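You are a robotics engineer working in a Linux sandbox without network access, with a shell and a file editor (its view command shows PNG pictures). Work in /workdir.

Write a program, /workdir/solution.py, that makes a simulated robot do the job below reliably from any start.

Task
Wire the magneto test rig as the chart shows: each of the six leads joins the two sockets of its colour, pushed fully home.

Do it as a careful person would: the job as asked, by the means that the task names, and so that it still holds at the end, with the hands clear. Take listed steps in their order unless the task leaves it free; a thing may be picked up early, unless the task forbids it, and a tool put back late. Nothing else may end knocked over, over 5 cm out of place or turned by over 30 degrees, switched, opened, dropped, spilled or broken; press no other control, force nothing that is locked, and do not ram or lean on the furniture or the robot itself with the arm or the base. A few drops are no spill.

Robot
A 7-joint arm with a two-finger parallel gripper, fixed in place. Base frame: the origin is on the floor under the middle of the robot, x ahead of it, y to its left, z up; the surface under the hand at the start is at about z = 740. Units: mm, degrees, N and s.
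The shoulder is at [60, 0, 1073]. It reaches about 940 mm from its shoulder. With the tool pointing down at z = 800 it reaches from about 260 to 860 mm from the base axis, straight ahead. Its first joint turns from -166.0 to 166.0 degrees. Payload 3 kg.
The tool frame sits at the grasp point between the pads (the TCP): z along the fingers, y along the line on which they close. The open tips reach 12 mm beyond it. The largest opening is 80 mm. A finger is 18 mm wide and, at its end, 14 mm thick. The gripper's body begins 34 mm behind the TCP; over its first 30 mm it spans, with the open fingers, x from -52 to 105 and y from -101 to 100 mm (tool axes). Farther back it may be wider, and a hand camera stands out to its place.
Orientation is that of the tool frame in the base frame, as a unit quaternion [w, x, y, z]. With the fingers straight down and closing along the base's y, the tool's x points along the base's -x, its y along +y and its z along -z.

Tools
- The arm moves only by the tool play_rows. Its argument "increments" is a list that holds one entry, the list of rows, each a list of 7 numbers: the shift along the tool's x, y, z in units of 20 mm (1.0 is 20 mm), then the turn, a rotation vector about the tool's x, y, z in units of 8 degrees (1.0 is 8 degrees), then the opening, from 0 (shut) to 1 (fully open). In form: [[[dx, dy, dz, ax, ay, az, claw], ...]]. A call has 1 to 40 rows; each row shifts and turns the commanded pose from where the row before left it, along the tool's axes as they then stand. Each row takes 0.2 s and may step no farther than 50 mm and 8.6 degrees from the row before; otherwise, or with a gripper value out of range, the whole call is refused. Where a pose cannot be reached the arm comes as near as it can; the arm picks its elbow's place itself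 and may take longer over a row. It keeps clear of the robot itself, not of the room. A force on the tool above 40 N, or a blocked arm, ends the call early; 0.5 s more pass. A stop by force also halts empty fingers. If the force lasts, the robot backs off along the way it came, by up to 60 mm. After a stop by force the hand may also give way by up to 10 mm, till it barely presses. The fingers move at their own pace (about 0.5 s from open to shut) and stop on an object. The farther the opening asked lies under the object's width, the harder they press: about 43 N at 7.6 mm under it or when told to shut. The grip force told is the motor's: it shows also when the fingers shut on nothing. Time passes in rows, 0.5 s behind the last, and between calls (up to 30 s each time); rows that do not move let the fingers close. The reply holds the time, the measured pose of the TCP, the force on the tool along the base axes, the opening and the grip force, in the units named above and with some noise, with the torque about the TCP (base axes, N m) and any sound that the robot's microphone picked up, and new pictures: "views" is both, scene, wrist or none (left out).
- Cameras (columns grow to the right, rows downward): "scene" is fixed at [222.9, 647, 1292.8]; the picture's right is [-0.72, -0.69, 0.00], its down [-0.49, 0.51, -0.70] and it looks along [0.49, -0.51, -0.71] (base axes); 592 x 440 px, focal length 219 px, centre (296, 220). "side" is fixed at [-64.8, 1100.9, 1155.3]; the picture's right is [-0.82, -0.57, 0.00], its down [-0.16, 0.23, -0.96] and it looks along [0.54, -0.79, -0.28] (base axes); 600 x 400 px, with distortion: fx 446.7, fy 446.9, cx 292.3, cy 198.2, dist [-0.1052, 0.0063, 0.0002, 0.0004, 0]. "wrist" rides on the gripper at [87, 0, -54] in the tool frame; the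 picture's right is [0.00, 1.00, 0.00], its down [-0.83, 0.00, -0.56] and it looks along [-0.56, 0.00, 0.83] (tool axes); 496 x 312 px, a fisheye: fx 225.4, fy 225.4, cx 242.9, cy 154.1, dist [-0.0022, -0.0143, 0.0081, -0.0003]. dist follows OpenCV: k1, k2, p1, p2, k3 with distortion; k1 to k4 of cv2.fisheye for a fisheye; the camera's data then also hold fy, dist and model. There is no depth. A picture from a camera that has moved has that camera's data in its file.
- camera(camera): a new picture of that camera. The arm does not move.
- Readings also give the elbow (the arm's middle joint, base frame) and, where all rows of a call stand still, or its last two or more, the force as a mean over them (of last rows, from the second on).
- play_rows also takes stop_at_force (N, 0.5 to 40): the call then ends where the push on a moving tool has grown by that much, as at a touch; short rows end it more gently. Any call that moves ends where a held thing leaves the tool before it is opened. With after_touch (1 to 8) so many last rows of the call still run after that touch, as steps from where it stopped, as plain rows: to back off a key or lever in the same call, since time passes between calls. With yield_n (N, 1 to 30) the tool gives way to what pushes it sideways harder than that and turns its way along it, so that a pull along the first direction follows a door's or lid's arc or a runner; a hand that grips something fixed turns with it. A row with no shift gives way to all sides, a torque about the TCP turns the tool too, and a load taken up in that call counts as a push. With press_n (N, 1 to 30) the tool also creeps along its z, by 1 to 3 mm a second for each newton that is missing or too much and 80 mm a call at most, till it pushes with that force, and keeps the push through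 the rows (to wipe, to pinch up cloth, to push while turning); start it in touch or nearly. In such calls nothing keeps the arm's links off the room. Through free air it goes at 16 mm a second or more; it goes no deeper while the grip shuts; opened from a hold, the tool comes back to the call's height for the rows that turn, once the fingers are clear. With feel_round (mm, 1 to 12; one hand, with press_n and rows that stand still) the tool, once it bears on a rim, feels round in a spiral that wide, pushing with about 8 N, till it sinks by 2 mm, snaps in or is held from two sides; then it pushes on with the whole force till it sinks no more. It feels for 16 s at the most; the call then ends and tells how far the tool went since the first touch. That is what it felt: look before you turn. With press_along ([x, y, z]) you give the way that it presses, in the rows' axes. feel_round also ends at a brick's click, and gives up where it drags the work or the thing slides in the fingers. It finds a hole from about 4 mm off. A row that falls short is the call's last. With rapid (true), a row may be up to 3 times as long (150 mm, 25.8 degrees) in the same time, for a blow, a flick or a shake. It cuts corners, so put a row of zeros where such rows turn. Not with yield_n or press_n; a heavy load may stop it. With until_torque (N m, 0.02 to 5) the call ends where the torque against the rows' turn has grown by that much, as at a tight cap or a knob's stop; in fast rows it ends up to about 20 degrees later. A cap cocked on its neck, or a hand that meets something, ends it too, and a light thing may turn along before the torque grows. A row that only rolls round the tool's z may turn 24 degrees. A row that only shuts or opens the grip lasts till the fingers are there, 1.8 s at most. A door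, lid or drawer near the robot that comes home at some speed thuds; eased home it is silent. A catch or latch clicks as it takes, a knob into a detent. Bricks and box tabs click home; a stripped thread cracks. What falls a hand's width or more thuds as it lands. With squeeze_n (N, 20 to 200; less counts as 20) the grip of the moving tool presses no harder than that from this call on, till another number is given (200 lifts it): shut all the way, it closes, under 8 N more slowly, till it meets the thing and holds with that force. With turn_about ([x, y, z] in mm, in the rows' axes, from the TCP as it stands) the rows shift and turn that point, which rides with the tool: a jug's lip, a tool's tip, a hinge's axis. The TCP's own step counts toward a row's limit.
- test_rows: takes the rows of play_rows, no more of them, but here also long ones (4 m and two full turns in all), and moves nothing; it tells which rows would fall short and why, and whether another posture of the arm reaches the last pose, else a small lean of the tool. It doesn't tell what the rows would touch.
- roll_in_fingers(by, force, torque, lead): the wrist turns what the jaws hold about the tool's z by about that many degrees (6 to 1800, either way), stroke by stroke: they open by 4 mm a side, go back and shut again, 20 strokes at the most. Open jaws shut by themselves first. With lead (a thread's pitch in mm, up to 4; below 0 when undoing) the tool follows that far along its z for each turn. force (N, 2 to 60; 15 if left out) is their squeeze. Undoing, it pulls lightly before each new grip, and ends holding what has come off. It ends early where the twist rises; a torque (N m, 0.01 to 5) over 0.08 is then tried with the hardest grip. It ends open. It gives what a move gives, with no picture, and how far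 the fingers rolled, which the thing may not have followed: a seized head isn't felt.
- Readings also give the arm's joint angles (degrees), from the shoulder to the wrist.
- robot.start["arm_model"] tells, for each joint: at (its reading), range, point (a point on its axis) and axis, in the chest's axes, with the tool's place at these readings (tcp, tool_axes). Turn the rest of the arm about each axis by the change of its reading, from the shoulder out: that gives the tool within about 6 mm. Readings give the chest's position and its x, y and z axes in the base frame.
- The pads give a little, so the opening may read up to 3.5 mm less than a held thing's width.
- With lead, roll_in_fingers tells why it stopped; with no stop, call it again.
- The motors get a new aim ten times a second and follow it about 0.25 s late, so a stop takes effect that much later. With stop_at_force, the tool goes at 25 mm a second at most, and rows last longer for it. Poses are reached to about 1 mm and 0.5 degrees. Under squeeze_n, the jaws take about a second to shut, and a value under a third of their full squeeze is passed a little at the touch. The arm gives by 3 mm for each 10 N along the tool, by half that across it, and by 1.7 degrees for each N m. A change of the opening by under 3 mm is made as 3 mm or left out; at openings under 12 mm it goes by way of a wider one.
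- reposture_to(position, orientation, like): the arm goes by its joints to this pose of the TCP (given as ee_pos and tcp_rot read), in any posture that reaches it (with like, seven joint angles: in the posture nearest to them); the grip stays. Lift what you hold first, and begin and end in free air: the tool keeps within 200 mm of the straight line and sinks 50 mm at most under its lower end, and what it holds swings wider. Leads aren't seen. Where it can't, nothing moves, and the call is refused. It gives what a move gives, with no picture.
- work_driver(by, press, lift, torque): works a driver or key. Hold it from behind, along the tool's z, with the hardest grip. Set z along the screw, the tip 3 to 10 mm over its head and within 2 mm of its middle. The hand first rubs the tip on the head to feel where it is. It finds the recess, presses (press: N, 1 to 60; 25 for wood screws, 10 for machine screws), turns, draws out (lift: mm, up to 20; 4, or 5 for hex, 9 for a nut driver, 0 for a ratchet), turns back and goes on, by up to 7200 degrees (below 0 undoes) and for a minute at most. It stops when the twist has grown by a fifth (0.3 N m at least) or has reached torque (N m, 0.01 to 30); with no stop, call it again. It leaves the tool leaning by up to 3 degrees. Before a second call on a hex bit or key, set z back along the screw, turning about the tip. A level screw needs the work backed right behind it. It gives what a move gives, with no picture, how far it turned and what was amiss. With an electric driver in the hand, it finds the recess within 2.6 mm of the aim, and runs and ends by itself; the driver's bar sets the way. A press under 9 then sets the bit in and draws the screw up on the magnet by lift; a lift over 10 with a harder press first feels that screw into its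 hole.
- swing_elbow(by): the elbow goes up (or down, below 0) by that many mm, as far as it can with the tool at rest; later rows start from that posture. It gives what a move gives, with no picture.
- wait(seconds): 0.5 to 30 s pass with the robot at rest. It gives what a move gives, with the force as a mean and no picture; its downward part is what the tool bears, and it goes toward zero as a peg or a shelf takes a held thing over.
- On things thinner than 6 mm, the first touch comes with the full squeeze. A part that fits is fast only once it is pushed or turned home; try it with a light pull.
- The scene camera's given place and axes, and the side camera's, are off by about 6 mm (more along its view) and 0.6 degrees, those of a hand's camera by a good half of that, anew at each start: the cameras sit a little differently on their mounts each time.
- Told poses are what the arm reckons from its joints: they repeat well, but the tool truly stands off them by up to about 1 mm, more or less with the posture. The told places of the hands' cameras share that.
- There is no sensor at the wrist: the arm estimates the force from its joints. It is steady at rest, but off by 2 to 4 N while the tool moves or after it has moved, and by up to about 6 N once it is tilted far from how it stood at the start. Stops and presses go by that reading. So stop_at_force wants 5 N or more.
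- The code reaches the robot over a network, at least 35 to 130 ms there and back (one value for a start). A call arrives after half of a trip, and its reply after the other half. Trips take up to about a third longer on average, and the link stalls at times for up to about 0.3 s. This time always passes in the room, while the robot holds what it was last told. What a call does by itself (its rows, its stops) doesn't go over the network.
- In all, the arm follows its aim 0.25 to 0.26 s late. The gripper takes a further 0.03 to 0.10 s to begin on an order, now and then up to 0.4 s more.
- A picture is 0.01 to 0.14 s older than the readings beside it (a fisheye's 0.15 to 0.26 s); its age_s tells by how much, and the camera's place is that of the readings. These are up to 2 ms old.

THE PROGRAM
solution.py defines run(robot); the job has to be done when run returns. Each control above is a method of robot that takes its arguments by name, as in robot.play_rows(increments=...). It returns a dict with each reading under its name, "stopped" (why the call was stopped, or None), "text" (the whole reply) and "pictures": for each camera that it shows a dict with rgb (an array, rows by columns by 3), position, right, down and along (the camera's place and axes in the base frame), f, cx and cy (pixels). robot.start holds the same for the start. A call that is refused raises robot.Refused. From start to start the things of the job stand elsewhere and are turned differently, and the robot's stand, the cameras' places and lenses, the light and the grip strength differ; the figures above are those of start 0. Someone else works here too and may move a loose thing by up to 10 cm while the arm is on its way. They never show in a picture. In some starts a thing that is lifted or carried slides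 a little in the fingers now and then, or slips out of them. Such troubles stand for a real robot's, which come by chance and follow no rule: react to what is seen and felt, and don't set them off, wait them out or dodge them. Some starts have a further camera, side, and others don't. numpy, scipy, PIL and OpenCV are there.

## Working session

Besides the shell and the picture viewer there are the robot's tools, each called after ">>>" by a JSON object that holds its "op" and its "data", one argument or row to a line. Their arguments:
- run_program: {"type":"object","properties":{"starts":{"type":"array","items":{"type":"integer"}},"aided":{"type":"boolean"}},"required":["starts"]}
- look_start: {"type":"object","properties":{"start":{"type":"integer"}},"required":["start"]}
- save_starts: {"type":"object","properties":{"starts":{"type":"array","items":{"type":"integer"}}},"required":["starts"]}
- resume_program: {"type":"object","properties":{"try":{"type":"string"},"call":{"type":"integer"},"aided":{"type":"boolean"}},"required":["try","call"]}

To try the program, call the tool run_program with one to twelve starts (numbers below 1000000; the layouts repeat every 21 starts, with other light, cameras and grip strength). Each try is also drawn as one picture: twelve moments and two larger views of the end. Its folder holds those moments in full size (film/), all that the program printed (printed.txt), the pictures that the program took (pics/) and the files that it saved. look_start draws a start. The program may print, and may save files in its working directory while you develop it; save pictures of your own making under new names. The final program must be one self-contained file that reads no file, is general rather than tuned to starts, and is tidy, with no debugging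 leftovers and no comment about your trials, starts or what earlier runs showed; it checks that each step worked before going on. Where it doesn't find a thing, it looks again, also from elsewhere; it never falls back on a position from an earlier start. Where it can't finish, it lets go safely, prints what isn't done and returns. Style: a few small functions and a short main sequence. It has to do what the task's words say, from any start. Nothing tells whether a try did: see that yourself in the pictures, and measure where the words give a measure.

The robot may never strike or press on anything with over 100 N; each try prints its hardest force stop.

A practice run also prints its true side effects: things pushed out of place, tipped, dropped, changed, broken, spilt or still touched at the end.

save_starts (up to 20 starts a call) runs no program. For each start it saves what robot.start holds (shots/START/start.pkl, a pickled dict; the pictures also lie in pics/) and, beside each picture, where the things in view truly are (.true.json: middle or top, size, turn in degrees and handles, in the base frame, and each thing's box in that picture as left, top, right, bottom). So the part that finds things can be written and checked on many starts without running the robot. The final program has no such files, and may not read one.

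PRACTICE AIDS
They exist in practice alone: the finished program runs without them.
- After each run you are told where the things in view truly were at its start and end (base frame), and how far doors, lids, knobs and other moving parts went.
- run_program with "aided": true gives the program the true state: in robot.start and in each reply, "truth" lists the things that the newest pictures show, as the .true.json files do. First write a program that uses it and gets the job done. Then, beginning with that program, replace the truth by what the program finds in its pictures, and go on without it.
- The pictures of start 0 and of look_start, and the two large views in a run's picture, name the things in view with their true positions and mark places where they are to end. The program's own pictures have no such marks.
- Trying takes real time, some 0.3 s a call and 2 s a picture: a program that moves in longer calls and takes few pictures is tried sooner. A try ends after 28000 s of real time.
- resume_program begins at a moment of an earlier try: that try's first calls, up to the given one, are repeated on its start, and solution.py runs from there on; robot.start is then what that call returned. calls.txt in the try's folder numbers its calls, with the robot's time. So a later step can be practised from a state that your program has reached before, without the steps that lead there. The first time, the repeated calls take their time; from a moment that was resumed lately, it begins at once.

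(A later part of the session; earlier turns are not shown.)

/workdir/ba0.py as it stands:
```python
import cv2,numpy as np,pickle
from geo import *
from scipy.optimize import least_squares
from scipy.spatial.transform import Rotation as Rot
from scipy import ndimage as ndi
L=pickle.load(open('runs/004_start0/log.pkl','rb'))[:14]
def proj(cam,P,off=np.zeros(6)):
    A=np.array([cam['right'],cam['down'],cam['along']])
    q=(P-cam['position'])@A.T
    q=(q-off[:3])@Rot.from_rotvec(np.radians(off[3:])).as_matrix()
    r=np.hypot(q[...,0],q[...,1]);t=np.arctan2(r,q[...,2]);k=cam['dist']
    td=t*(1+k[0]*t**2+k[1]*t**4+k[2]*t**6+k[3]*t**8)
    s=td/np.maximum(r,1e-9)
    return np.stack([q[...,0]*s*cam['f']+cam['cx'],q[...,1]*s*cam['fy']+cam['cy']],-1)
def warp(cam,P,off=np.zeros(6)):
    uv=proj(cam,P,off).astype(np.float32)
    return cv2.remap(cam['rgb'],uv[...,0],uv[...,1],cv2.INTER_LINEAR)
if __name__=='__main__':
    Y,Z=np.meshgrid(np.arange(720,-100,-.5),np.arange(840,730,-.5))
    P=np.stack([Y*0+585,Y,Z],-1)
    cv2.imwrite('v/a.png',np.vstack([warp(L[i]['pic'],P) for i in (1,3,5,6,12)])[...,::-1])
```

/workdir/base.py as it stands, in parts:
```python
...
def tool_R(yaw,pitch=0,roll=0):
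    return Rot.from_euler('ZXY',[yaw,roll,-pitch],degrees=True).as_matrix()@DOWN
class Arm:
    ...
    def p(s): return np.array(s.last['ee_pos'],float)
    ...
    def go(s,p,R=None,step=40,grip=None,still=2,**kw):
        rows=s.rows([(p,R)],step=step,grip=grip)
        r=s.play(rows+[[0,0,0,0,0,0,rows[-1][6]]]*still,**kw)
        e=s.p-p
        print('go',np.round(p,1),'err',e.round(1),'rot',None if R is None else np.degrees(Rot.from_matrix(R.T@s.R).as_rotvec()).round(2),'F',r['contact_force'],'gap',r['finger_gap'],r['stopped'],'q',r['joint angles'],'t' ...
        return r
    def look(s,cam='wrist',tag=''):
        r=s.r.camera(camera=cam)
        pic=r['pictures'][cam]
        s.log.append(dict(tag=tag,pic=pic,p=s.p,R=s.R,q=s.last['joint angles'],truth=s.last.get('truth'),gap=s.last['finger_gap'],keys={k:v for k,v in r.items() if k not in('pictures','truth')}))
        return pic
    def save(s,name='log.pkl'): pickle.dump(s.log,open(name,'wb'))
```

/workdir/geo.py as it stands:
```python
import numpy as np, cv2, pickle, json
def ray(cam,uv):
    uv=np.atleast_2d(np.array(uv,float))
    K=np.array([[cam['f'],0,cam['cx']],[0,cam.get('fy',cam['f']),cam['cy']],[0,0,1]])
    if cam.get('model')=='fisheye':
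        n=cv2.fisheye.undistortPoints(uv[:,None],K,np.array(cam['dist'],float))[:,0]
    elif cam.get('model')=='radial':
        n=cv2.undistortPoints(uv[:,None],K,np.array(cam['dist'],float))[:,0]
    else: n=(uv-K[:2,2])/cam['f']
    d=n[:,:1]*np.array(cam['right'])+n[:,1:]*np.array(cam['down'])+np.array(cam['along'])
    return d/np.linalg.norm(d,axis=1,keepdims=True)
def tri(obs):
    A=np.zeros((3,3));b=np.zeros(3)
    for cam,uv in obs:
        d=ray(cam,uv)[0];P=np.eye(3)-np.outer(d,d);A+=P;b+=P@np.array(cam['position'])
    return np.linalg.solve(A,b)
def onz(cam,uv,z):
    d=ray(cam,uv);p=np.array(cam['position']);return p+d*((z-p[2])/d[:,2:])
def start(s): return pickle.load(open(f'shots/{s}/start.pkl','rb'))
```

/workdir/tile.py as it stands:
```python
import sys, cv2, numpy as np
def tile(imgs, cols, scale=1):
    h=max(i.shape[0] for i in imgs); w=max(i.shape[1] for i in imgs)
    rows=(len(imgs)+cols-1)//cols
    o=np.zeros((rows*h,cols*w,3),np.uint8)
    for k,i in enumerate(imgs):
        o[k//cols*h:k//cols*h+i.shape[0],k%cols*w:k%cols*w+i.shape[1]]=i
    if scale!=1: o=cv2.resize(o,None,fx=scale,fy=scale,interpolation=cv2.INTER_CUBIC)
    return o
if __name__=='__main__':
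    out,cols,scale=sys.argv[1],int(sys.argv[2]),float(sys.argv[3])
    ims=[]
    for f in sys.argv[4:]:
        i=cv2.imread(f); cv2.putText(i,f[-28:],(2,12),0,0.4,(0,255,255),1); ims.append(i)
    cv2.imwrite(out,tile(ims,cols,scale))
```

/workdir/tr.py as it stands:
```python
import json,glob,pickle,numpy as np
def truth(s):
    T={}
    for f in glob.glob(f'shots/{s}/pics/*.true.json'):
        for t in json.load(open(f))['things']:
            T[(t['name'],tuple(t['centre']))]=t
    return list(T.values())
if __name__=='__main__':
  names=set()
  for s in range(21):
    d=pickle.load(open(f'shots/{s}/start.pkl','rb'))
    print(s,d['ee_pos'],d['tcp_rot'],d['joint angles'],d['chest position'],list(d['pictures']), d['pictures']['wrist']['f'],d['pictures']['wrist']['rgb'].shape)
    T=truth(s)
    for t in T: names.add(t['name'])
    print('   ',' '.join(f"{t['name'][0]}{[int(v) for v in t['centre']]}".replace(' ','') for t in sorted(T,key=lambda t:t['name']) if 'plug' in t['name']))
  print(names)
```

```bash
cd /workdir; sed 's/: the force on the tool changed.*got//' runs/006_start0/printed.txt | head -34
```

```text
1.5 0 [-0.6 -0.4  0. ] ([544.0, 243.0, 785.0], 90, [779.0, 791.0])
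    [549.8, 241.8, 792.9] [-4.48, -2.15, 0.35] 11.0 None ([555.0, 242.0, 785.0], 90, [779.0, 791.0]) None 50.9
    [561.0, 241.6, 792.8] [-12.7, -3.31, 2.01] 11.0 None ([566.0, 242.0, 785.0], 90, [779.0, 791.0]) snap 53.9
    [537.7, 242.5, 792.8] [0.75, -0.6, -0.78] 11.0 None ([543.0, 243.0, 785.0], 90, [779.0, 791.0]) pop 57.2
2.5 0 [-0.3 -0.1 -0.5] ([545.0, 244.0, 785.0], 90, [779.0, 791.0])
    [549.7, 242.1, 793.0] [-5.11, -3.09, 3.66] 11.0 None ([555.0, 242.0, 785.0], 90, [779.0, 791.0]) None 65.7
    [561.1, 242.0, 793.1] [-11.87, -4.54, 3.99] 11.0 None ([566.0, 242.0, 785.0], 90, [779.0, 791.0]) snap 68.6
    [537.4, 243.2, 792.3] [2.5, -0.18, -0.7] 11.0 None ([542.0, 244.0, 784.0], 90, [778.0, 791.0]) pop 72.0
3.5 0 [-0.4  0.3 -0.1] ([545.0, 246.0, 785.0], 90, [779.0, 791.0])
    [545.1, 245.8, 792.9] [-0.4, -0.8, 0.4] 11.0 stopped in row 8 ([550.0, 246.0, 785.0], 90, [779.0, 791.0]) None 80.2
    [517.9, 245.9, 793.3] [1.9, 0.52, -0.49] 11.0 None ([523.0, 246.0, 785.0], 90, [779.0, 791.0]) None 83.5
-2.5 0 [ 0.3  0.1 -0.2] ([545.0, 240.0, 785.0], 90, [779.0, 791.0])
    [549.8, 241.2, 793.0] [-6.44, 3.76, 2.02] 11.0 None ([555.0, 242.0, 785.0], 90, [779.0, 791.0]) None 92.0
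    [561.1, 241.5, 792.9] [-13.77, 1.59, 3.5] 11.0 None ([566.0, 242.0, 785.0], 90, [779.0, 791.0]) snap 95.0
    [538.1, 239.4, 793.2] [1.57, -0.92, -0.44] 11.0 None ([543.0, 240.0, 785.0], 90, [779.0, 791.0]) pop 98.3
0 1.5 [ 0.6  0.3 -0.4] ([545.0, 242.0, 786.0], 90, [780.0, 792.0])
    [550.4, 241.7, 793.3] [-6.61, 1.06, -1.33] 11.0 None ([555.0, 242.0, 785.0], 90, [779.0, 791.0]) None 106.8
    [561.1, 241.9, 793.4] [-12.31, -0.6, 0.09] 11.0 None ([566.0, 242.0, 785.0], 90, [779.0, 791.0]) snap 109.7
    [538.0, 241.9, 794.8] [1.18, 1.26, 0.04] 11.0 None ([543.0, 242.0, 787.0], 90, [781.0, 793.0]) pop 113.1
0 2.5 [ 0.1 -0.3  0.8] ([545.0, 241.0, 788.0], 90, [782.0, 795.0])
    [545.2, 241.4, 796.5] [-0.2, -0.3, 1.2] 11.0 stopped in row 8 ([550.0, 242.0, 788.0], 90, [782.0, 795.0]) None 121.2
    [517.6, 241.7, 795.9] [2.03, 0.02, 0.55] 11.0 None ([522.0, 242.0, 788.0], 90, [782.0, 794.0]) None 124.5
0 3.5 [-0.4 -0.1 -0.2] ([545.0, 242.0, 788.0], 90, [782.0, 794.0])
    [545.1, 241.9, 796.3] [0.7, -1.9, -0.5] 11.0 stopped in row 8 ([550.0, 242.0, 788.0], 89, [782.0, 794.0]) None 132.7
    [518.2, 241.9, 796.4] [1.82, 0.28, 0.49] 11.0 None ([523.0, 242.0, 788.0], 90, [782.0, 794.0]) None 136.0
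0 -1.5 [-0.1  0.   0.1] ([545.0, 242.0, 784.0], 90, [778.0, 790.0])
    [546.3, 241.8, 792.2] [-0.8, 0.1, 0.5] 11.0 stopped in row 9 ([551.0, 242.0, 784.0], 90, [778.0, 790.0]) None 144.3
    [518.6, 242.3, 792.1] [1.47, 0.32, 0.48] 11.0 None ([524.0, 243.0, 784.0], 90, [778.0, 790.0]) None 147.6
0 -2.5 [0.2 0.2 0.3] ([545.0, 242.0, 783.0], 90, [777.0, 789.0])
    [545.2, 241.6, 790.7] [-1.0, -1.0, 0.2] 11.0 stopped in row 8 ([550.0, 242.0, 783.0], 90, [776.0, 789.0]) None 155.7
    [517.6, 241.8, 791.4] [2.66, -0.25, -0.1] 11.0 None ([523.0, 242.0, 783.0], 90, [777.0, 790.0]) None 159.0
0 -3.5 [0.1 0.  0.2] ([545.0, 242.0, 782.0], 90, [776.0, 788.0])
    [545.1, 241.5, 788.7] [-0.8, -0.5, -0.7] 11.0 stopped in row 9 ([550.0, 242.0, 781.0], 89, [774.0, 787.0]) None 167.3
    [518.0, 241.5, 789.6] [0.96, 0.56, 0.09] 11.0 None ([523.0, 242.0, 781.0], 89, [775.0, 787.0]) None 170.6
```

```bash
cd /workdir; cat > col0.py <<'E'
from ba0 import proj
from geo import *
from tr import truth
import collections
for s in range(21):
    cam=start(s)['pictures']['wrist']; out={}
    im=cam['rgb']
    for t in truth(s):
        if 'plug' in t['name']:
            uv=proj(cam,np.array(t['centre']))
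            if 40<uv[0]<450 and 5<uv[1]<210:
                u,v=int(uv[0]),int(uv[1]); p=im[v-4:v+5,u-6:u+7].reshape(-1,3).astype(int)
                k=np.argsort(-(p.max(1)-p.min(1)))[:8] if 'white' not in t['name'] else np.argsort(-p.sum(1))[:8]
                c=p[k].mean(0); h=cv2.cvtColor(np.float32(c[None,None]/255),cv2.COLOR_RGB2HSV)[0,0]
                out[t['name'][0]]=f"{h[0]:.0f}/{h[1]:.2f}/{h[2]:.2f}"; tb=np.median(im[max(0,v-15):v+15,u-15:u+15].reshape(-1,3),0)
    print(s,tb,' '.join(k+':'+out[k] for k in sorted(out)))
E
python3 col0.py
```

```text
0 [77. 92. 89.] b:222/0.64/0.63 g:142/0.60/0.40 o:23/0.64/0.72 y:50/0.77/0.52
1 [ 97. 102. 107.] b:222/0.68/0.53 o:23/0.74/0.69
2 [95. 96. 89.] b:220/0.64/0.43 g:131/0.51/0.33 r:4/0.70/0.59 y:45/0.66/0.56
3 [97. 98. 90.] b:221/0.64/0.60 g:133/0.48/0.33 o:23/0.77/0.67 r:3/0.71/0.72 y:45/0.72/0.55
4 [82. 84. 78.] b:221/0.62/0.41 g:133/0.51/0.33 o:23/0.74/0.55 r:2/0.68/0.61 y:46/0.65/0.51
5 [83. 85. 79.] b:222/0.38/0.46 g:133/0.58/0.39 o:20/0.61/0.62 r:3/0.51/0.52 y:46/0.81/0.62
6 [84. 90. 93.] b:221/0.69/0.34 g:141/0.57/0.34 o:24/0.81/0.42 r:2/0.63/0.39 y:48/0.71/0.41
7 [108. 106.  99.] b:221/0.60/0.43 g:131/0.56/0.45 o:22/0.81/0.65 r:4/0.73/0.59 y:45/0.79/0.77
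8 [80. 82. 76.] b:221/0.48/0.64 g:133/0.57/0.37 o:22/0.63/0.81 r:3/0.53/0.73 y:45/0.77/0.58
9 [81. 97. 81.] b:226/0.39/0.58 g:135/0.59/0.43 o:19/0.59/0.67 y:44/0.76/0.60
10 [80. 86. 85.] b:221/0.71/0.35 g:138/0.55/0.35 o:24/0.76/0.55 r:1/0.70/0.56 y:47/0.73/0.49
11 [78. 81. 74.] b:221/0.69/0.32 g:137/0.46/0.29 o:22/0.74/0.43 r:1/0.67/0.45 y:46/0.64/0.46
12 [87. 86. 81.] b:222/0.61/0.53 g:132/0.52/0.38 o:22/0.79/0.73 r:3/0.72/0.64 y:44/0.83/0.75
13 [68.  69.  63.5] b:222/0.67/0.48 g:133/0.55/0.30 o:23/0.78/0.59 r:1/0.68/0.58 y:45/0.71/0.47
14 [ 96. 103. 105.] b:220/0.72/0.42 g:141/0.59/0.46 o:25/0.82/0.51 r:2/0.69/0.48 y:49/0.79/0.69
15 [106. 114. 116.] b:222/0.66/0.52 g:143/0.42/0.44 o:23/0.68/0.67 r:1/0.62/0.61 y:47/0.65/0.52
16 [100.  98.  88.] b:221/0.60/0.69 g:130/0.53/0.40 o:23/0.72/0.91 r:3/0.66/0.84 y:44/0.79/0.68
17 [93.  97.  91.5] b:220/0.63/0.73 g:138/0.61/0.36 o:24/0.73/0.86 r:3/0.69/0.77 y:46/0.80/0.59
18 [77. 77. 69.] b:227/0.35/0.52 g:130/0.59/0.33 o:20/0.67/0.70 r:4/0.50/0.65 y:44/0.83/0.61
19 [79. 84. 83.] b:222/0.66/0.54 g:138/0.57/0.35 o:23/0.76/0.55 r:1/0.69/0.61 y:47/0.74/0.58
20 [76. 78. 76.] b:221/0.69/0.54 g:135/0.54/0.28 o:24/0.79/0.69 r:2/0.70/0.62 y:46/0.73/0.47
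```

```bash
cd /workdir; cat > rig0.py <<'E'
from geo import *
import itertools
HUE={'red':2,'orange':23,'yellow':47,'green':136,'blue':221}
TOL={'red':10,'orange':10,'yellow':12,'green':25,'blue':14}
SOCK=[('orange',344.5),('orange',252),('blue',200),('red',148),('red',78),('blue',26),('yellow',-26),('green',-78),('green',-148),('yellow',-200),('white',-252),('white',-344.5)]
def blobs(cam):
    hsv=cv2.cvtColor(cam['rgb'].astype(np.float32)/255,cv2.COLOR_RGB2HSV); out=[]
    for c in HUE:
        m=(np.abs((hsv[...,0]-HUE[c]+180)%360-180)<TOL[c])&(hsv[...,1]>.4)&(hsv[...,2]>.17)
        n,lab,st,ce=cv2.connectedComponentsWithStats(m.astype(np.uint8))
        for i in range(1,n):
            if 3<=st[i,4]<900:
                d=ray(cam,ce[i])[0]
                if d[2]<-.15: out.append((c,onz(cam,ce[i],785)[0,:2]))
    return out
def fit(B):
    best=(0,)
    P=np.array([b[1] for b in B]);C=np.array([b[0] for b in B]); S=np.array([s[1] for s in SOCK[:10]]);same=np.array([s[0] for s in SOCK[:10]])[:,None]==C
    for i,j in itertools.combinations(range(10),2):
        L=S[i]-S[j]
        if L<100: continue
        for a in P[same[i]]:
            for b in P[same[j]]:
                d=np.linalg.norm(a-b)
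                if abs(d-L)>.06*L+5: continue
                u=(a-b)/d; o=(a+b)/2-u*(S[i]+S[j])/2
                D=np.linalg.norm(o+S[:,None,None]*u-P,axis=2); D[~same]=99
                sc=(1-(D.min(1)/20).clip(0,1)**2).sum()
                if sc>best[0]: best=(sc,o,np.degrees(np.arctan2(-u[0],u[1])))
    return best
if __name__=='__main__':
  R={}
  for s in range(21):
    r=[fit(blobs(start(s)['pictures'][c])) for c in ('wrist','scene','side')]
    b=max(r,key=lambda r:r[0]); b=r[0] if r[0][0]>5.5 else b
    u=np.array([-np.sin(np.radians(b[2])),np.cos(np.radians(b[2]))])
    R[s]=(b[1],b[2])
    print(s,[round(x[0],1) for x in r],b[1].round(),round(b[2],1),'reach',[round(np.linalg.norm(b[1]+u*k-(60,0))) for k in (344.5,252,200,0,-344.5)], 'normal dist',round((b[1]-(60,0))@[u[1],-u[0]]),'lat',round((b[1]-(60,0))@u))
  pickle.dump(R,open('rigs.pkl','wb'))
E
python3 rig0.py
```

```text
0 [np.float64(6.0), np.float64(9.9), np.float64(9.9)] [577. 317.] -0.2 reach [840, 770, 732, 607, 517] normal dist 516 lat 319
1 [np.float64(2.9), np.float64(2.0), np.float64(9.7)] [526. 333.] -0.3 reach [823, 749, 709, 573, 465] normal dist 465 lat 335
2 [np.float64(7.8), np.float64(7.8), np.float64(9.6)] [562. 268.] -0.3 reach [793, 724, 687, 569, 506] normal dist 500 lat 271
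3 [np.float64(10.0), np.float64(3.0), np.float64(9.9)] [580. 271.] -0.1 reach [806, 737, 702, 586, 525] normal dist 520 lat 271
4 [np.float64(9.5), np.float64(9.8), np.float64(9.9)] [632. 267.] 0.1 reach [837, 772, 739, 632, 578] normal dist 573 lat 266
5 [np.float64(5.9), np.float64(9.8), np.float64(10.0)] [ 664. -220.] -44.8 reach [847, 783, 749, 643, 588] normal dist 583 lat 270
6 [np.float64(10.0), np.float64(9.9), np.float64(2.6)] [632. 221.] 0.4 reach [803, 741, 709, 613, 588] normal dist 574 lat 217
7 [np.float64(8.6), np.float64(9.9), np.float64(9.5)] [568. 369.] 45.0 reach [668, 639, 629, 628, 762] normal dist 621 lat -98
8 [np.float64(3.2), np.float64(9.8), np.float64(10.0)] [525. 270.] 0.3 reach [769, 698, 660, 537, 473] normal dist 466 lat 267
9 [np.float64(2.9), np.float64(9.6), np.float64(9.9)] [569. 277.] 0.2 reach [803, 734, 697, 580, 514] normal dist 510 lat 276
10 [np.float64(9.8), np.float64(2.9), np.float64(9.8)] [526. 219.] 0.1 reach [731, 662, 627, 515, 483] normal dist 467 lat 218
11 [np.float64(10.0), np.float64(5.9), np.float64(7.7)] [524. 215.] 0.1 reach [727, 658, 623, 512, 482] normal dist 465 lat 215
12 [np.float64(9.6), np.float64(6.0), np.float64(9.5)] [ 596. -141.] -44.1 reach [783, 713, 675, 554, 488] normal dist 483 lat 272
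13 [np.float64(10.0), np.float64(9.8), np.float64(9.7)] [578. 268.] 0.2 reach [801, 733, 698, 583, 525] normal dist 519 lat 266
14 [np.float64(7.9), np.float64(8.0), np.float64(9.9)] [565. 384.] 45.2 reach [679, 650, 639, 635, 763] normal dist 629 lat -87
15 [np.float64(7.6), np.float64(9.9), np.float64(10.0)] [528. 262.] 0.1 reach [766, 695, 657, 536, 475] normal dist 468 lat 262
16 [np.float64(9.5), np.float64(9.8), np.float64(9.9)] [683. 275.] -0.3 reach [879, 817, 784, 681, 625] normal dist 622 lat 278
17 [np.float64(10.0), np.float64(10.0), np.float64(8.8)] [674. 215.] -0.4 reach [832, 773, 742, 651, 626] normal dist 613 lat 219
18 [np.float64(9.0), np.float64(10.0), np.float64(9.0)] [524. 365.] -0.0 reach [848, 772, 732, 591, 465] normal dist 464 lat 366
19 [np.float64(9.9), np.float64(9.7), np.float64(9.9)] [672. 215.] 0.3 reach [828, 769, 739, 649, 627] normal dist 613 lat 212
20 [np.float64(9.9), np.float64(9.7), np.float64(9.7)] [618. 268.] -0.4 reach [830, 764, 730, 619, 561] normal dist 557 lat 272
```

```bash
cd /workdir; cat > lay.py <<'E'
from ba0 import proj,warp
from geo import *
from tr import truth
from tile import tile
R=pickle.load(open('rigs.pkl','rb'))
ims=[]
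for s in range(21):
    o,y=R[s];y=np.radians(y);n=np.array([np.cos(y),np.sin(y)]);u=np.array([-n[1],n[0]])
    out=[]
    T=truth(s)
    for c in ('orange','blue','red','yellow','green','white'):
        for t in T:
            if t['name']==c+' plug':
                p=np.array(t['centre'][:2]); out.append(f"{c[0]}({(p-o)@u:.0f},{(o-p)@n:.0f}|{np.linalg.norm(p-(60,0)):.0f})")
    print(s,' '.join(out))
    S,D=np.meshgrid(np.arange(600,-600,-2.),np.arange(-40,400,2.))
    P=np.dstack([o+S[...,None]*u-D[...,None]*n,S*0+744])
    d=start(s)['pictures']
    cam=d['side'] if s in(0,1,2,8,9,18,7,14,5) else d['wrist']
    if cam is d['wrist']: im=warp(cam,P)
    else:
        A=np.array([cam['right'],cam['down'],cam['along']]);q=(P-cam['position'])@A.T;x=q[...,:2]/q[...,2:];r2=(x**2).sum(-1,keepdims=True);x=x*(1+cam['dist'][0]*r2+cam['dist'][1]*r2**2)
        uv=(x*cam['f']+(cam['cx'],cam['cy'])).astype(np.float32); im=cv2.remap(cam['rgb'],uv[...,0],uv[...,1],1)
    im=np.ascontiguousarray(im[...,::-1]); cv2.line(im,(0,20),(600,20),(255,255,0));cv2.line(im,(0,72),(20,72),(255,255,0)); cv2.putText(im,str(s),(3,14),0,.5,(0,255,255)); ims.append(im)
cv2.imwrite('v/a.png',tile(ims,3))
E
python3 lay.py
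```

```text
0 o(425,38|884) o(95,54|621) b(308,168|717) b(-9,74|540) r(265,212|658) r(-57,281|352) y(-126,231|344) y(-454,190|353) g(51,199|488) g(-273,154|365)
1 o(415,73|846) o(88,29|608) b(334,69|777) b(5,106|494) r(115,224|511) y(-191,147|349) y(-518,185|334) g(-58,224|367) g(-388,228|243) w(-19,148|448)
2 o(439,25|854) o(113,71|575) b(372,29|797) b(66,152|484) r(464,230|783) r(135,233|485) y(-197,142|366) y(-524,92|480) g(-53,176|390) g(-374,253|268)
3 o(294,42|740) o(-33,81|499) b(365,95|765) b(43,165|474) r(447,198|787) r(126,274|467) y(-14,264|363) y(-340,219|309) g(-52,228|365) g(-377,171|365)
4 o(401,57|843) o(72,84|594) b(402,108|814) b(73,140|550) r(453,206|807) r(130,271|498) y(-140,84|504) y(-457,176|440) g(6,257|417) g(-314,176|400)
5 o(383,140|790) o(59,80|601) b(398,60|849) b(97,193|536) r(330,265|679) r(5,206|466) y(-174,158|436) y(-497,88|545) g(-179,95|497) g(-498,134|504)
6 o(401,61|802) o(72,92|562) b(438,175|766) b(107,169|518) r(349,151|707) r(19,164|473) y(-73,283|325) y(-403,284|344) g(28,269|391) g(-288,175|405)
7 o(429,10|695) o(123,131|490) b(416,119|594) b(106,39|582) r(348,137|545) r(19,108|519) y(-52,192|454) y(-372,260|592) g(-12,267|370) g(-322,164|621)
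8 o(432,114|783) o(104,81|535) b(377,155|716) b(50,179|428) r(435,231|741) r(121,135|510) y(-169,149|332) y(-476,268|288) g(-44,150|387) g(-362,66|412)
9 o(431,69|833) o(105,23|618) b(387,172|744) b(58,147|493) r(334,258|660) r(5,232|395) y(-170,91|431) y(-486,189|383) g(-50,153|422) g(-379,131|392)
10 o(387,50|734) o(67,108|458) b(385,164|675) b(75,54|506) r(470,156|755) r(151,242|433) y(34,233|344) y(-295,203|275) g(-148,75|398) g(-468,153|401)
11 o(394,30|748) o(64,34|513) b(396,82|721) b(67,66|488) r(487,111|786) r(158,142|493) y(-140,57|414) y(-452,155|390) g(-21,153|367) g(-348,199|297)
12 o(352,95|735) o(25,138|455) b(465,144|811) b(136,137|535) r(391,264|699) r(68,200|443) y(-160,237|271) y(-477,149|392) g(-114,53|458) g(-443,81|437)
13 o(373,106|761) o(50,43|572) b(363,164|723) b(42,91|528) r(383,286|689) r(54,269|406) y(-56,215|369) y(-385,235|308) g(-45,185|400) g(-375,195|342)
14 o(448,40|691) o(133,106|525) b(381,77|625) b(54,84|546) r(360,227|485) r(47,123|507) y(68,216|413) y(-260,251|514) g(-77,155|501) g(-385,60|739)
15 o(423,109|773) o(95,137|487) b(419,156|749) b(99,78|531) r(462,205|770) r(132,198|478) y(31,267|355) y(-299,277|195) g(-161,39|441) g(-461,173|356)
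16 o(415,110|861) o(92,51|680) b(316,161|751) b(-4,79|608) r(416,226|799) r(94,158|594) y(-156,275|367) y(-474,184|480) g(-33,155|527) g(-358,175|454)
17 o(381,117|778) o(60,36|641) b(455,170|806) b(125,165|565) r(309,235|649) r(-18,275|393) y(-94,244|390) y(-424,244|423) g(-92,163|468) g(-407,65|580)
18 o(378,40|855) o(47,50|585) b(405,177|823) b(76,196|517) r(477,223|877) r(148,197|579) y(-152,252|301) y(-473,176|307) g(26,140|509) g(-293,58|413)
19 o(272,127|687) o(-50,53|584) b(431,53|853) b(101,49|646) r(377,222|708) r(51,274|429) y(68,140|550) y(-262,134|481) g(55,96|582) g(-272,52|565)
20 o(358,119|767) o(28,136|517) b(398,169|774) b(68,175|511) r(411,267|742) r(81,244|472) y(-143,212|368) y(-459,118|477) g(-103,40|544) g(-433,57|525)
```

View /workdir/v/a.png

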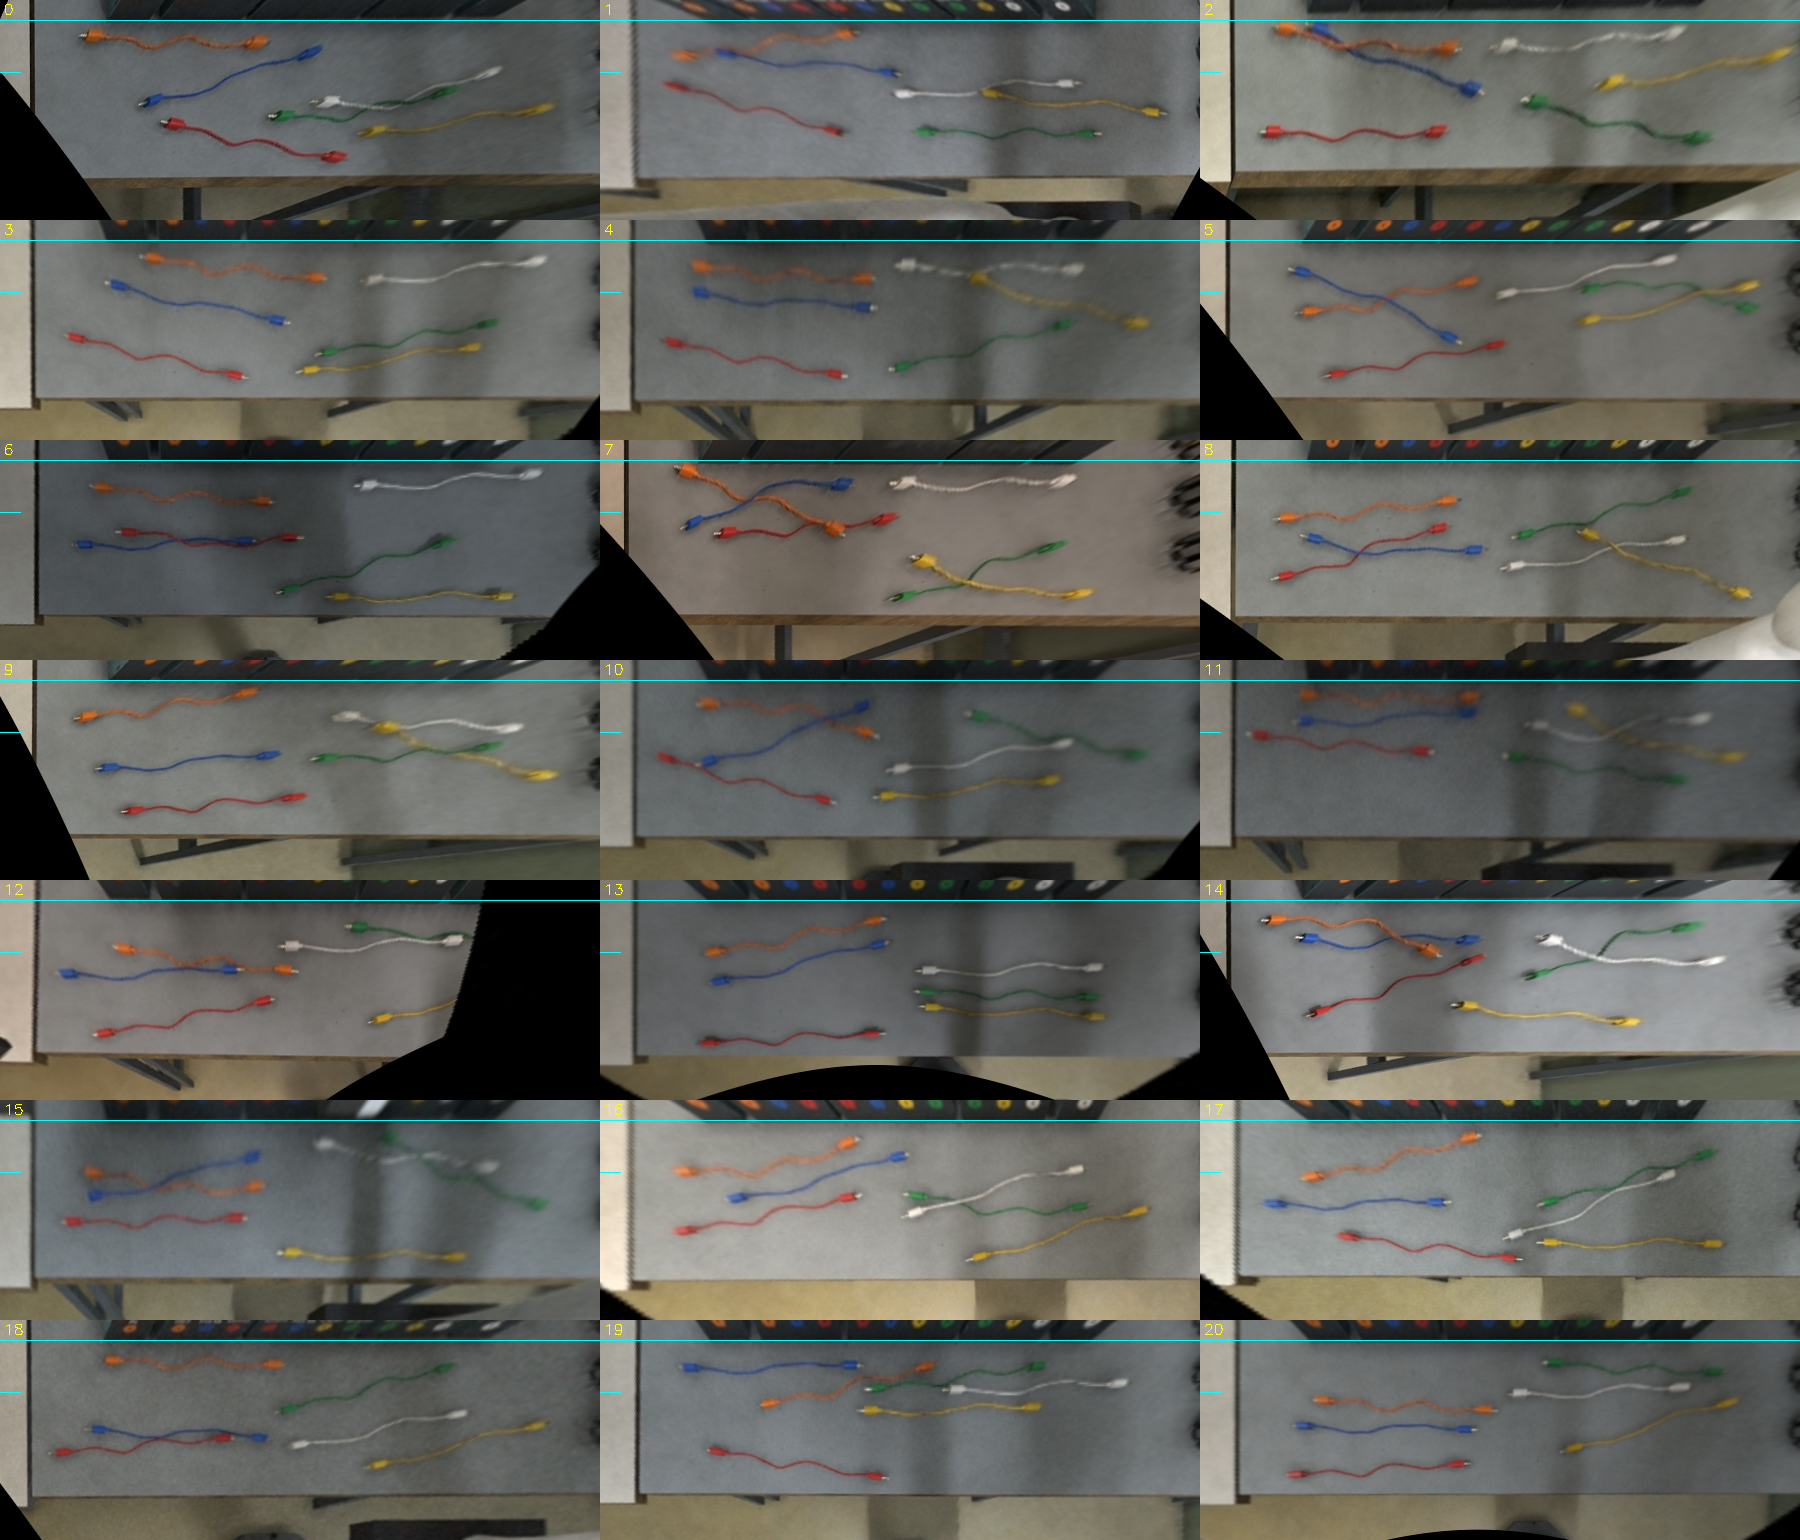

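```bash
cd /workdir; cat base.py > solution.py; cat >> solution.py <<'E'
def run(robot):
    a=Arm(robot)
    cam=robot.start['pictures']['side']
    p=np.array([215,680,1060.])
    d=p-cam['position']; yaw=np.degrees(np.arctan2(d[1],d[0]))
    for y in (yaw+90,yaw+180,yaw+270):
        a.go(p,tool_R((y+180)%360-180+ (0) if y<yaw+200 else y),grip=0.3); a.look('side')
    a.go(np.array([400,400,1000.]),tool_R(90))
    a.go(np.array([400,400,1000.]),tool_R(0))
    for way in ([((600,700,800),tool_R(0))],[((400,400,800),tool_R(-90))],[((400,400,800),tool_R(-170))],[((250,0,760),tool_R(0,20))],[((400,400,900),tool_R(20))]):
        rows=a.rows(way)
        r=robot.test_rows(increments=[rows[:40]]); print(len(rows),{k:v for k,v in r.items() if k!='truth'})
    # views of the things on top
    for p,yaw,pitch,roll in [((500,560,900),0,10,0),((520,500,930),50,10,0),((600,420,950),90,10,0),((520,320,900),0,10,0),((600,150,930),90,10,0),((520,0,900),0,10,0),((600,130,930),-90,0,0),((600,-130,900),90,0,0)]:
        a.go(np.array(p),tool_R(yaw,pitch,roll),grip=1); a.look()
    a.save()
E
```

```text
(no output)
```

>>> {"op": "run_program", "data": {
  "starts": [0]
}}

```text
start 0: the program ran to its end; ended at 45 s after 29 calls; force stops 0; side effects: none; picture: runs/007_start0/film.png
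truly, at the start (base frame, mm): orange lead middle [533.0, 577.0, 742.0]; orange plug middle [541.0, 742.0, 746.0], turned 20.0 degrees; orange plug middle [524.0, 412.0, 746.0], turned 32.0 degrees; blue lead middle [457.0, 466.0, 742.0]; blue plug middle [411.0, 625.0, 746.0], turned 179.0 degrees; blue plug middle [503.0, 308.0, 746.0], turned -179.0 degrees; red lead middle [331.0, 422.0, 742.0]; red plug middle [366.0, 583.0, 746.0], turned 6.0 degrees; red plug middle [296.0, 261.0, 746.0], turned 13.0 degrees; yellow lead middle [366.0, 28.0, 742.0]; yellow plug middle [346.0, 192.0, 746.0], turned 172.0 degrees; yellow plug middle [386.0, -136.0, 746.0], turned 173.0 degrees; green lead middle [391.0, 205.0, 744.0]; green plug middle [379.0, 369.0, 746.0], turned -166.0 degrees; green plug middle [422.0, 44.0, 746.0], turned -76.0 degrees; white lead middle [416.0, 122.0, 744.0]
truly, at the end (base frame, mm): orange lead middle [533.0, 577.0, 742.0]; orange plug middle [541.0, 742.0, 746.0], turned 20.0 degrees; orange plug middle [524.0, 412.0, 746.0], turned 32.0 degrees; blue lead middle [457.0, 466.0, 742.0]; blue plug middle [411.0, 625.0, 746.0], turned 179.0 degrees; blue plug middle [503.0, 308.0, 746.0], turned -179.0 degrees; red lead middle [331.0, 422.0, 742.0]; red plug middle [366.0, 583.0, 746.0], turned 6.0 degrees; red plug middle [296.0, 261.0, 746.0], turned 13.0 degrees; yellow lead middle [366.0, 28.0, 742.0]; yellow plug middle [346.0, 192.0, 746.0], turned 172.0 degrees; yellow plug middle [386.0, -136.0, 746.0], turned 173.0 degrees; green lead middle [391.0, 205.0, 744.0]; green plug middle [379.0, 369.0, 746.0], turned -166.0 degrees; green plug middle [422.0, 44.0, 746.0], turned -76.0 degrees; white lead middle [416.0, 122.0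, 744.0]
(row 9: the arm is stretched; short by 13.0 mm and 0.0 degrees; no clear posture reaches the last pose from here)', 'pictures': {}}
12 {'stopped': None, 'text': 'every row is in reach', 'every row is in reach': '', 'pictures': {}}
22 {'stopped': None, 'text': 'would fall short: row 16, 17, 18, 19, 20, 21, 22 (row 16: joint 7 at its end (1 is at the shoulder); short by 9.0 mm and 7.0 degrees; another posture of the arm reaches the last pose)', 'would fall short': 'row 16, 17, 18, 19, 20, 21, 22 (row 16: joint 7 at its end (1 is at the shoulder); short by 9.0 mm and 7.0 degrees; another posture of the arm reaches the last pose)', 'pictures': {}}
13 {'stopped': None, 'text': "would fall short: row 8, 9, 10, 11, 12, 13 (row 8: the arm would meet the robot's body; short by 5.0 mm and 0.0 degrees; no clear posture reaches the last pose from here; it does with the tool turned by [0.0, 30.0, 0.0] degrees about the base axes)", 'would fall short': "row 8, 9, 10, 11, 12, 13 (row 8: the arm would meet the robot's body; short by 5.0 mm and 0.0 degrees; no clear posture reaches the last pose from here; it does with the tool turned by [0.0, 30.0, 0.0] degrees about the base axes)", 'pictures': {}}
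3 {'stopped': None, 'text': 'every row is in reach', 'every row is in reach': '', 'pictures': {}}
go [500 560 900] err [-0.4 -0.9 -1.1] rot [0.35 0.13 0.08] F [0.2, -0.7, -0.3] gap 80.0 None q [22.9, 44.1, 37.9, 90.5, -42.6, 53.8, 77.5] t 21.2
go [520 500 930] err [-0.1  0.   0.4] rot [ 0.01 -0.37 -0.15] F [-0.9, -1.4, -1.9] gap 80.0 None q [0.9, 41.4, 53.5, 102.9, -44.5, 47.0, 23.5] t 23.6
go [600 420 950] err [ 0.2  0.4 -0.4] rot [-0.32  0.1   0.11] F [-0.9, 0.3, -0.6] gap 80.0 None q [-13.9, 48.7, 62.5, 97.0, -41.5, 56.4, -30.2] t 25.7
go [520 320 900] err [0.1 0.1 0.1] rot [ 0.11 -0.21 -0.01] F [-1.1, -0.4, 0.6] gap 80.0 None q [-11.3, 20.7, 46.1, 128.8, -38.6, 33.6, 63.9] t 29.1
go [600 150 930] err [ 0.3  0.2 -0.1] rot [ 0.06 -0.14 -0.25] F [0.6, 1.2, 1.3] gap 80.0 None q [-57.4, 39.8, 73.8, 124.0, -39.3, 47.8, -50.9] t 32.5
go [520   0 900] err [-0.2  0.1 -0.1] rot [0.59 0.02 0.18] F [-0.9, 0.0, 0.2] gap 80.0 None q [-87.4, 5.1, 84.9, 151.3, -15.8, 18.9, 11.9] t 35.9
go [600 130 930] err [-0.3 -0.1  1.1] rot [ 0.16  0.32 -0.16] F [-0.1, -1.7, -0.5] gap 80.0 None q [-36.1, 18.9, 50.5, 124.6, -20.3, 45.1, 117.4] t 39.3
go [ 600 -130  900] err [ 0.  -0.5  0.3] rot [ 0.32 -0.   -0.  ] F [-1.2, -1.4, 0.6] gap 80.0 None q [-80.7, 41.4, 70.4, 122.6, -50.8, 53.5, -70.2] t 44.9
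```

```bash
cd /workdir; head -4 runs/007_start0/printed.txt | cut -c1-250; cat > hand0.py <<'E'
import cv2,numpy as np,pickle
from tile import tile
L=pickle.load(open('runs/007_start0/log.pkl','rb'))
def pj(cam,P):
    A=np.array([cam['right'],cam['down'],cam['along']]);q=(P-cam['position'])@A.T;x=q[...,:2]/q[...,2:];r2=(x**2).sum(-1,keepdims=True);x=x*(1+cam['dist'][0]*r2+cam['dist'][1]*r2**2)
    return (x*(cam['f'],cam['fy'])+(cam['cx'],cam['cy'])).astype(np.float32)
ims=[]
for l in L[:3]:
    v=l['R'].T@(l['p']-l['pic']['position']); print(v)
    ax=0 if abs(v[1])>abs(v[0]) else 1
    A,Z=np.meshgrid(np.arange(-120,120,.4),np.arange(-170,30,.4))
    P=np.zeros(A.shape+(3,));P[...,ax]=A;P[...,2]=Z
    uv=pj(l['pic'],P@l['R'].T+l['p']); im=cv2.remap(l['pic']['rgb'],uv[...,0],uv[...,1],cv2.INTER_CUBIC)[...,::-1].copy()
    im=cv2.convertScaleAbs(im,alpha=1.4)
    for x in range(-100,120,20):
        for z in range(-160,30,20): cv2.circle(im,(int((x+120)/.4),int((z+170)/.4)),2 if x and z else 3,(0,255,255) if x and z else (0,0,255),-1)
    ims.append(im)
cv2.imwrite('v/a.png',tile(ims,3))
cv2.imwrite('v/b.png',tile([l['pic']['rgb'][...,::-1] for l in L[3:]],4))
E
python3 hand0.py
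```

```text
go [ 215.  680. 1060.] err [ 0.   0.1 -1.4] rot [-0.07  0.22  0.15] F [-0.1, -1.0, 1.2] gap 24.1 None q [48.9, 32.8, 37.7, 80.9, -20.0, 73.1, 54.4] t 4.5
go [ 215.  680. 1060.] err [-0.2  0.   0.2] rot [ 0.3  -0.16 -0.18] F [0.8, -0.7, -0.1] gap 24.1 None q [40.7, 37.2, 50.4, 80.6, -29.0, 75.3, -31.3] t 7.9
go [ 215.  680. 1060.] err [-0.2 -0.1  0. ] rot [-0.03  0.11  0.26] F [0.8, 1.1, 0.7] gap 24.1 None q [33.3, 45.6, 65.2, 79.3, -41.2, 80.4, -115.3] t 11.3
go [ 400.  400. 1000.] err [1.3 0.  0.6] rot [-0.16  0.   -0.32] F [-0.1, 0.8, 0.7] gap 24.1 None q [-13.6, 2.6, 63.5, 128.2, -2.9, 50.8, -38.6] t 15.5
[  -1.75001879 -505.44134176   96.1122129 ]
[505.5685739    2.2513422   93.66070972]
[  1.8887825  505.3291029   95.59382963]
```

View /workdir/v/a.png

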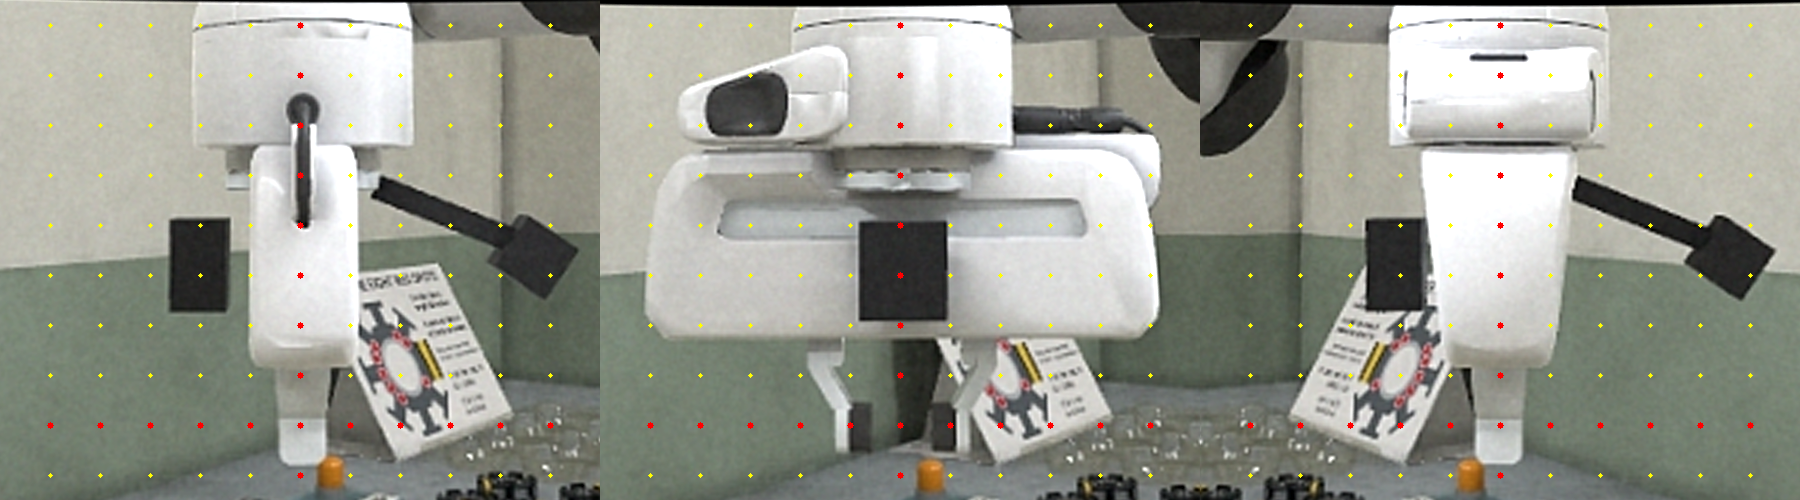

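```bash
cd /workdir; cat > top0.py <<'E'
from ba0 import proj,warp
import cv2,numpy as np,pickle
from tile import tile
off,S=pickle.load(open('cal0.pkl','rb'))
L=pickle.load(open('runs/007_start0/log.pkl','rb'))[3:]
L4=pickle.load(open('runs/004_start0/log.pkl','rb'))
def grid(im,k=40):
    im=cv2.convertScaleAbs(im[...,::-1],alpha=1.4)
    for x in range(0,im.shape[1],k):
        for y in range(0,im.shape[0],k): cv2.circle(im,(x,y),1,(0,255,255),-1)
    return im
Y,Z=np.meshgrid(np.arange(740,-100,-.5),np.arange(840,730,-.5))
a=grid(warp(L4[1]['pic'],np.stack([Y*0+575.2,Y,Z],-1),off))
Y,X=np.meshgrid(np.arange(740,-100,-.5),np.arange(715,555,-.5))
b=[grid(warp(L[i]['pic'],np.stack([X,Y,Y*0+820],-1),off)) for i in (2,4)]
# side profiles on planes y=const
c=[]
for i,y in ((2,664.5),(2,546),(4,320),(7,-24.5)):
    X,Z=np.meshgrid(np.arange(555,765,.5),np.arange(920,740,-.5))
    c.append(grid(warp(L[i]['pic'],np.stack([X,X*0+y,Z],-1),off)))
cv2.imwrite('v/a.png',np.vstack([a,*b,np.hstack(c)]))
E
python3 top0.py
```

```text
(no output)
```

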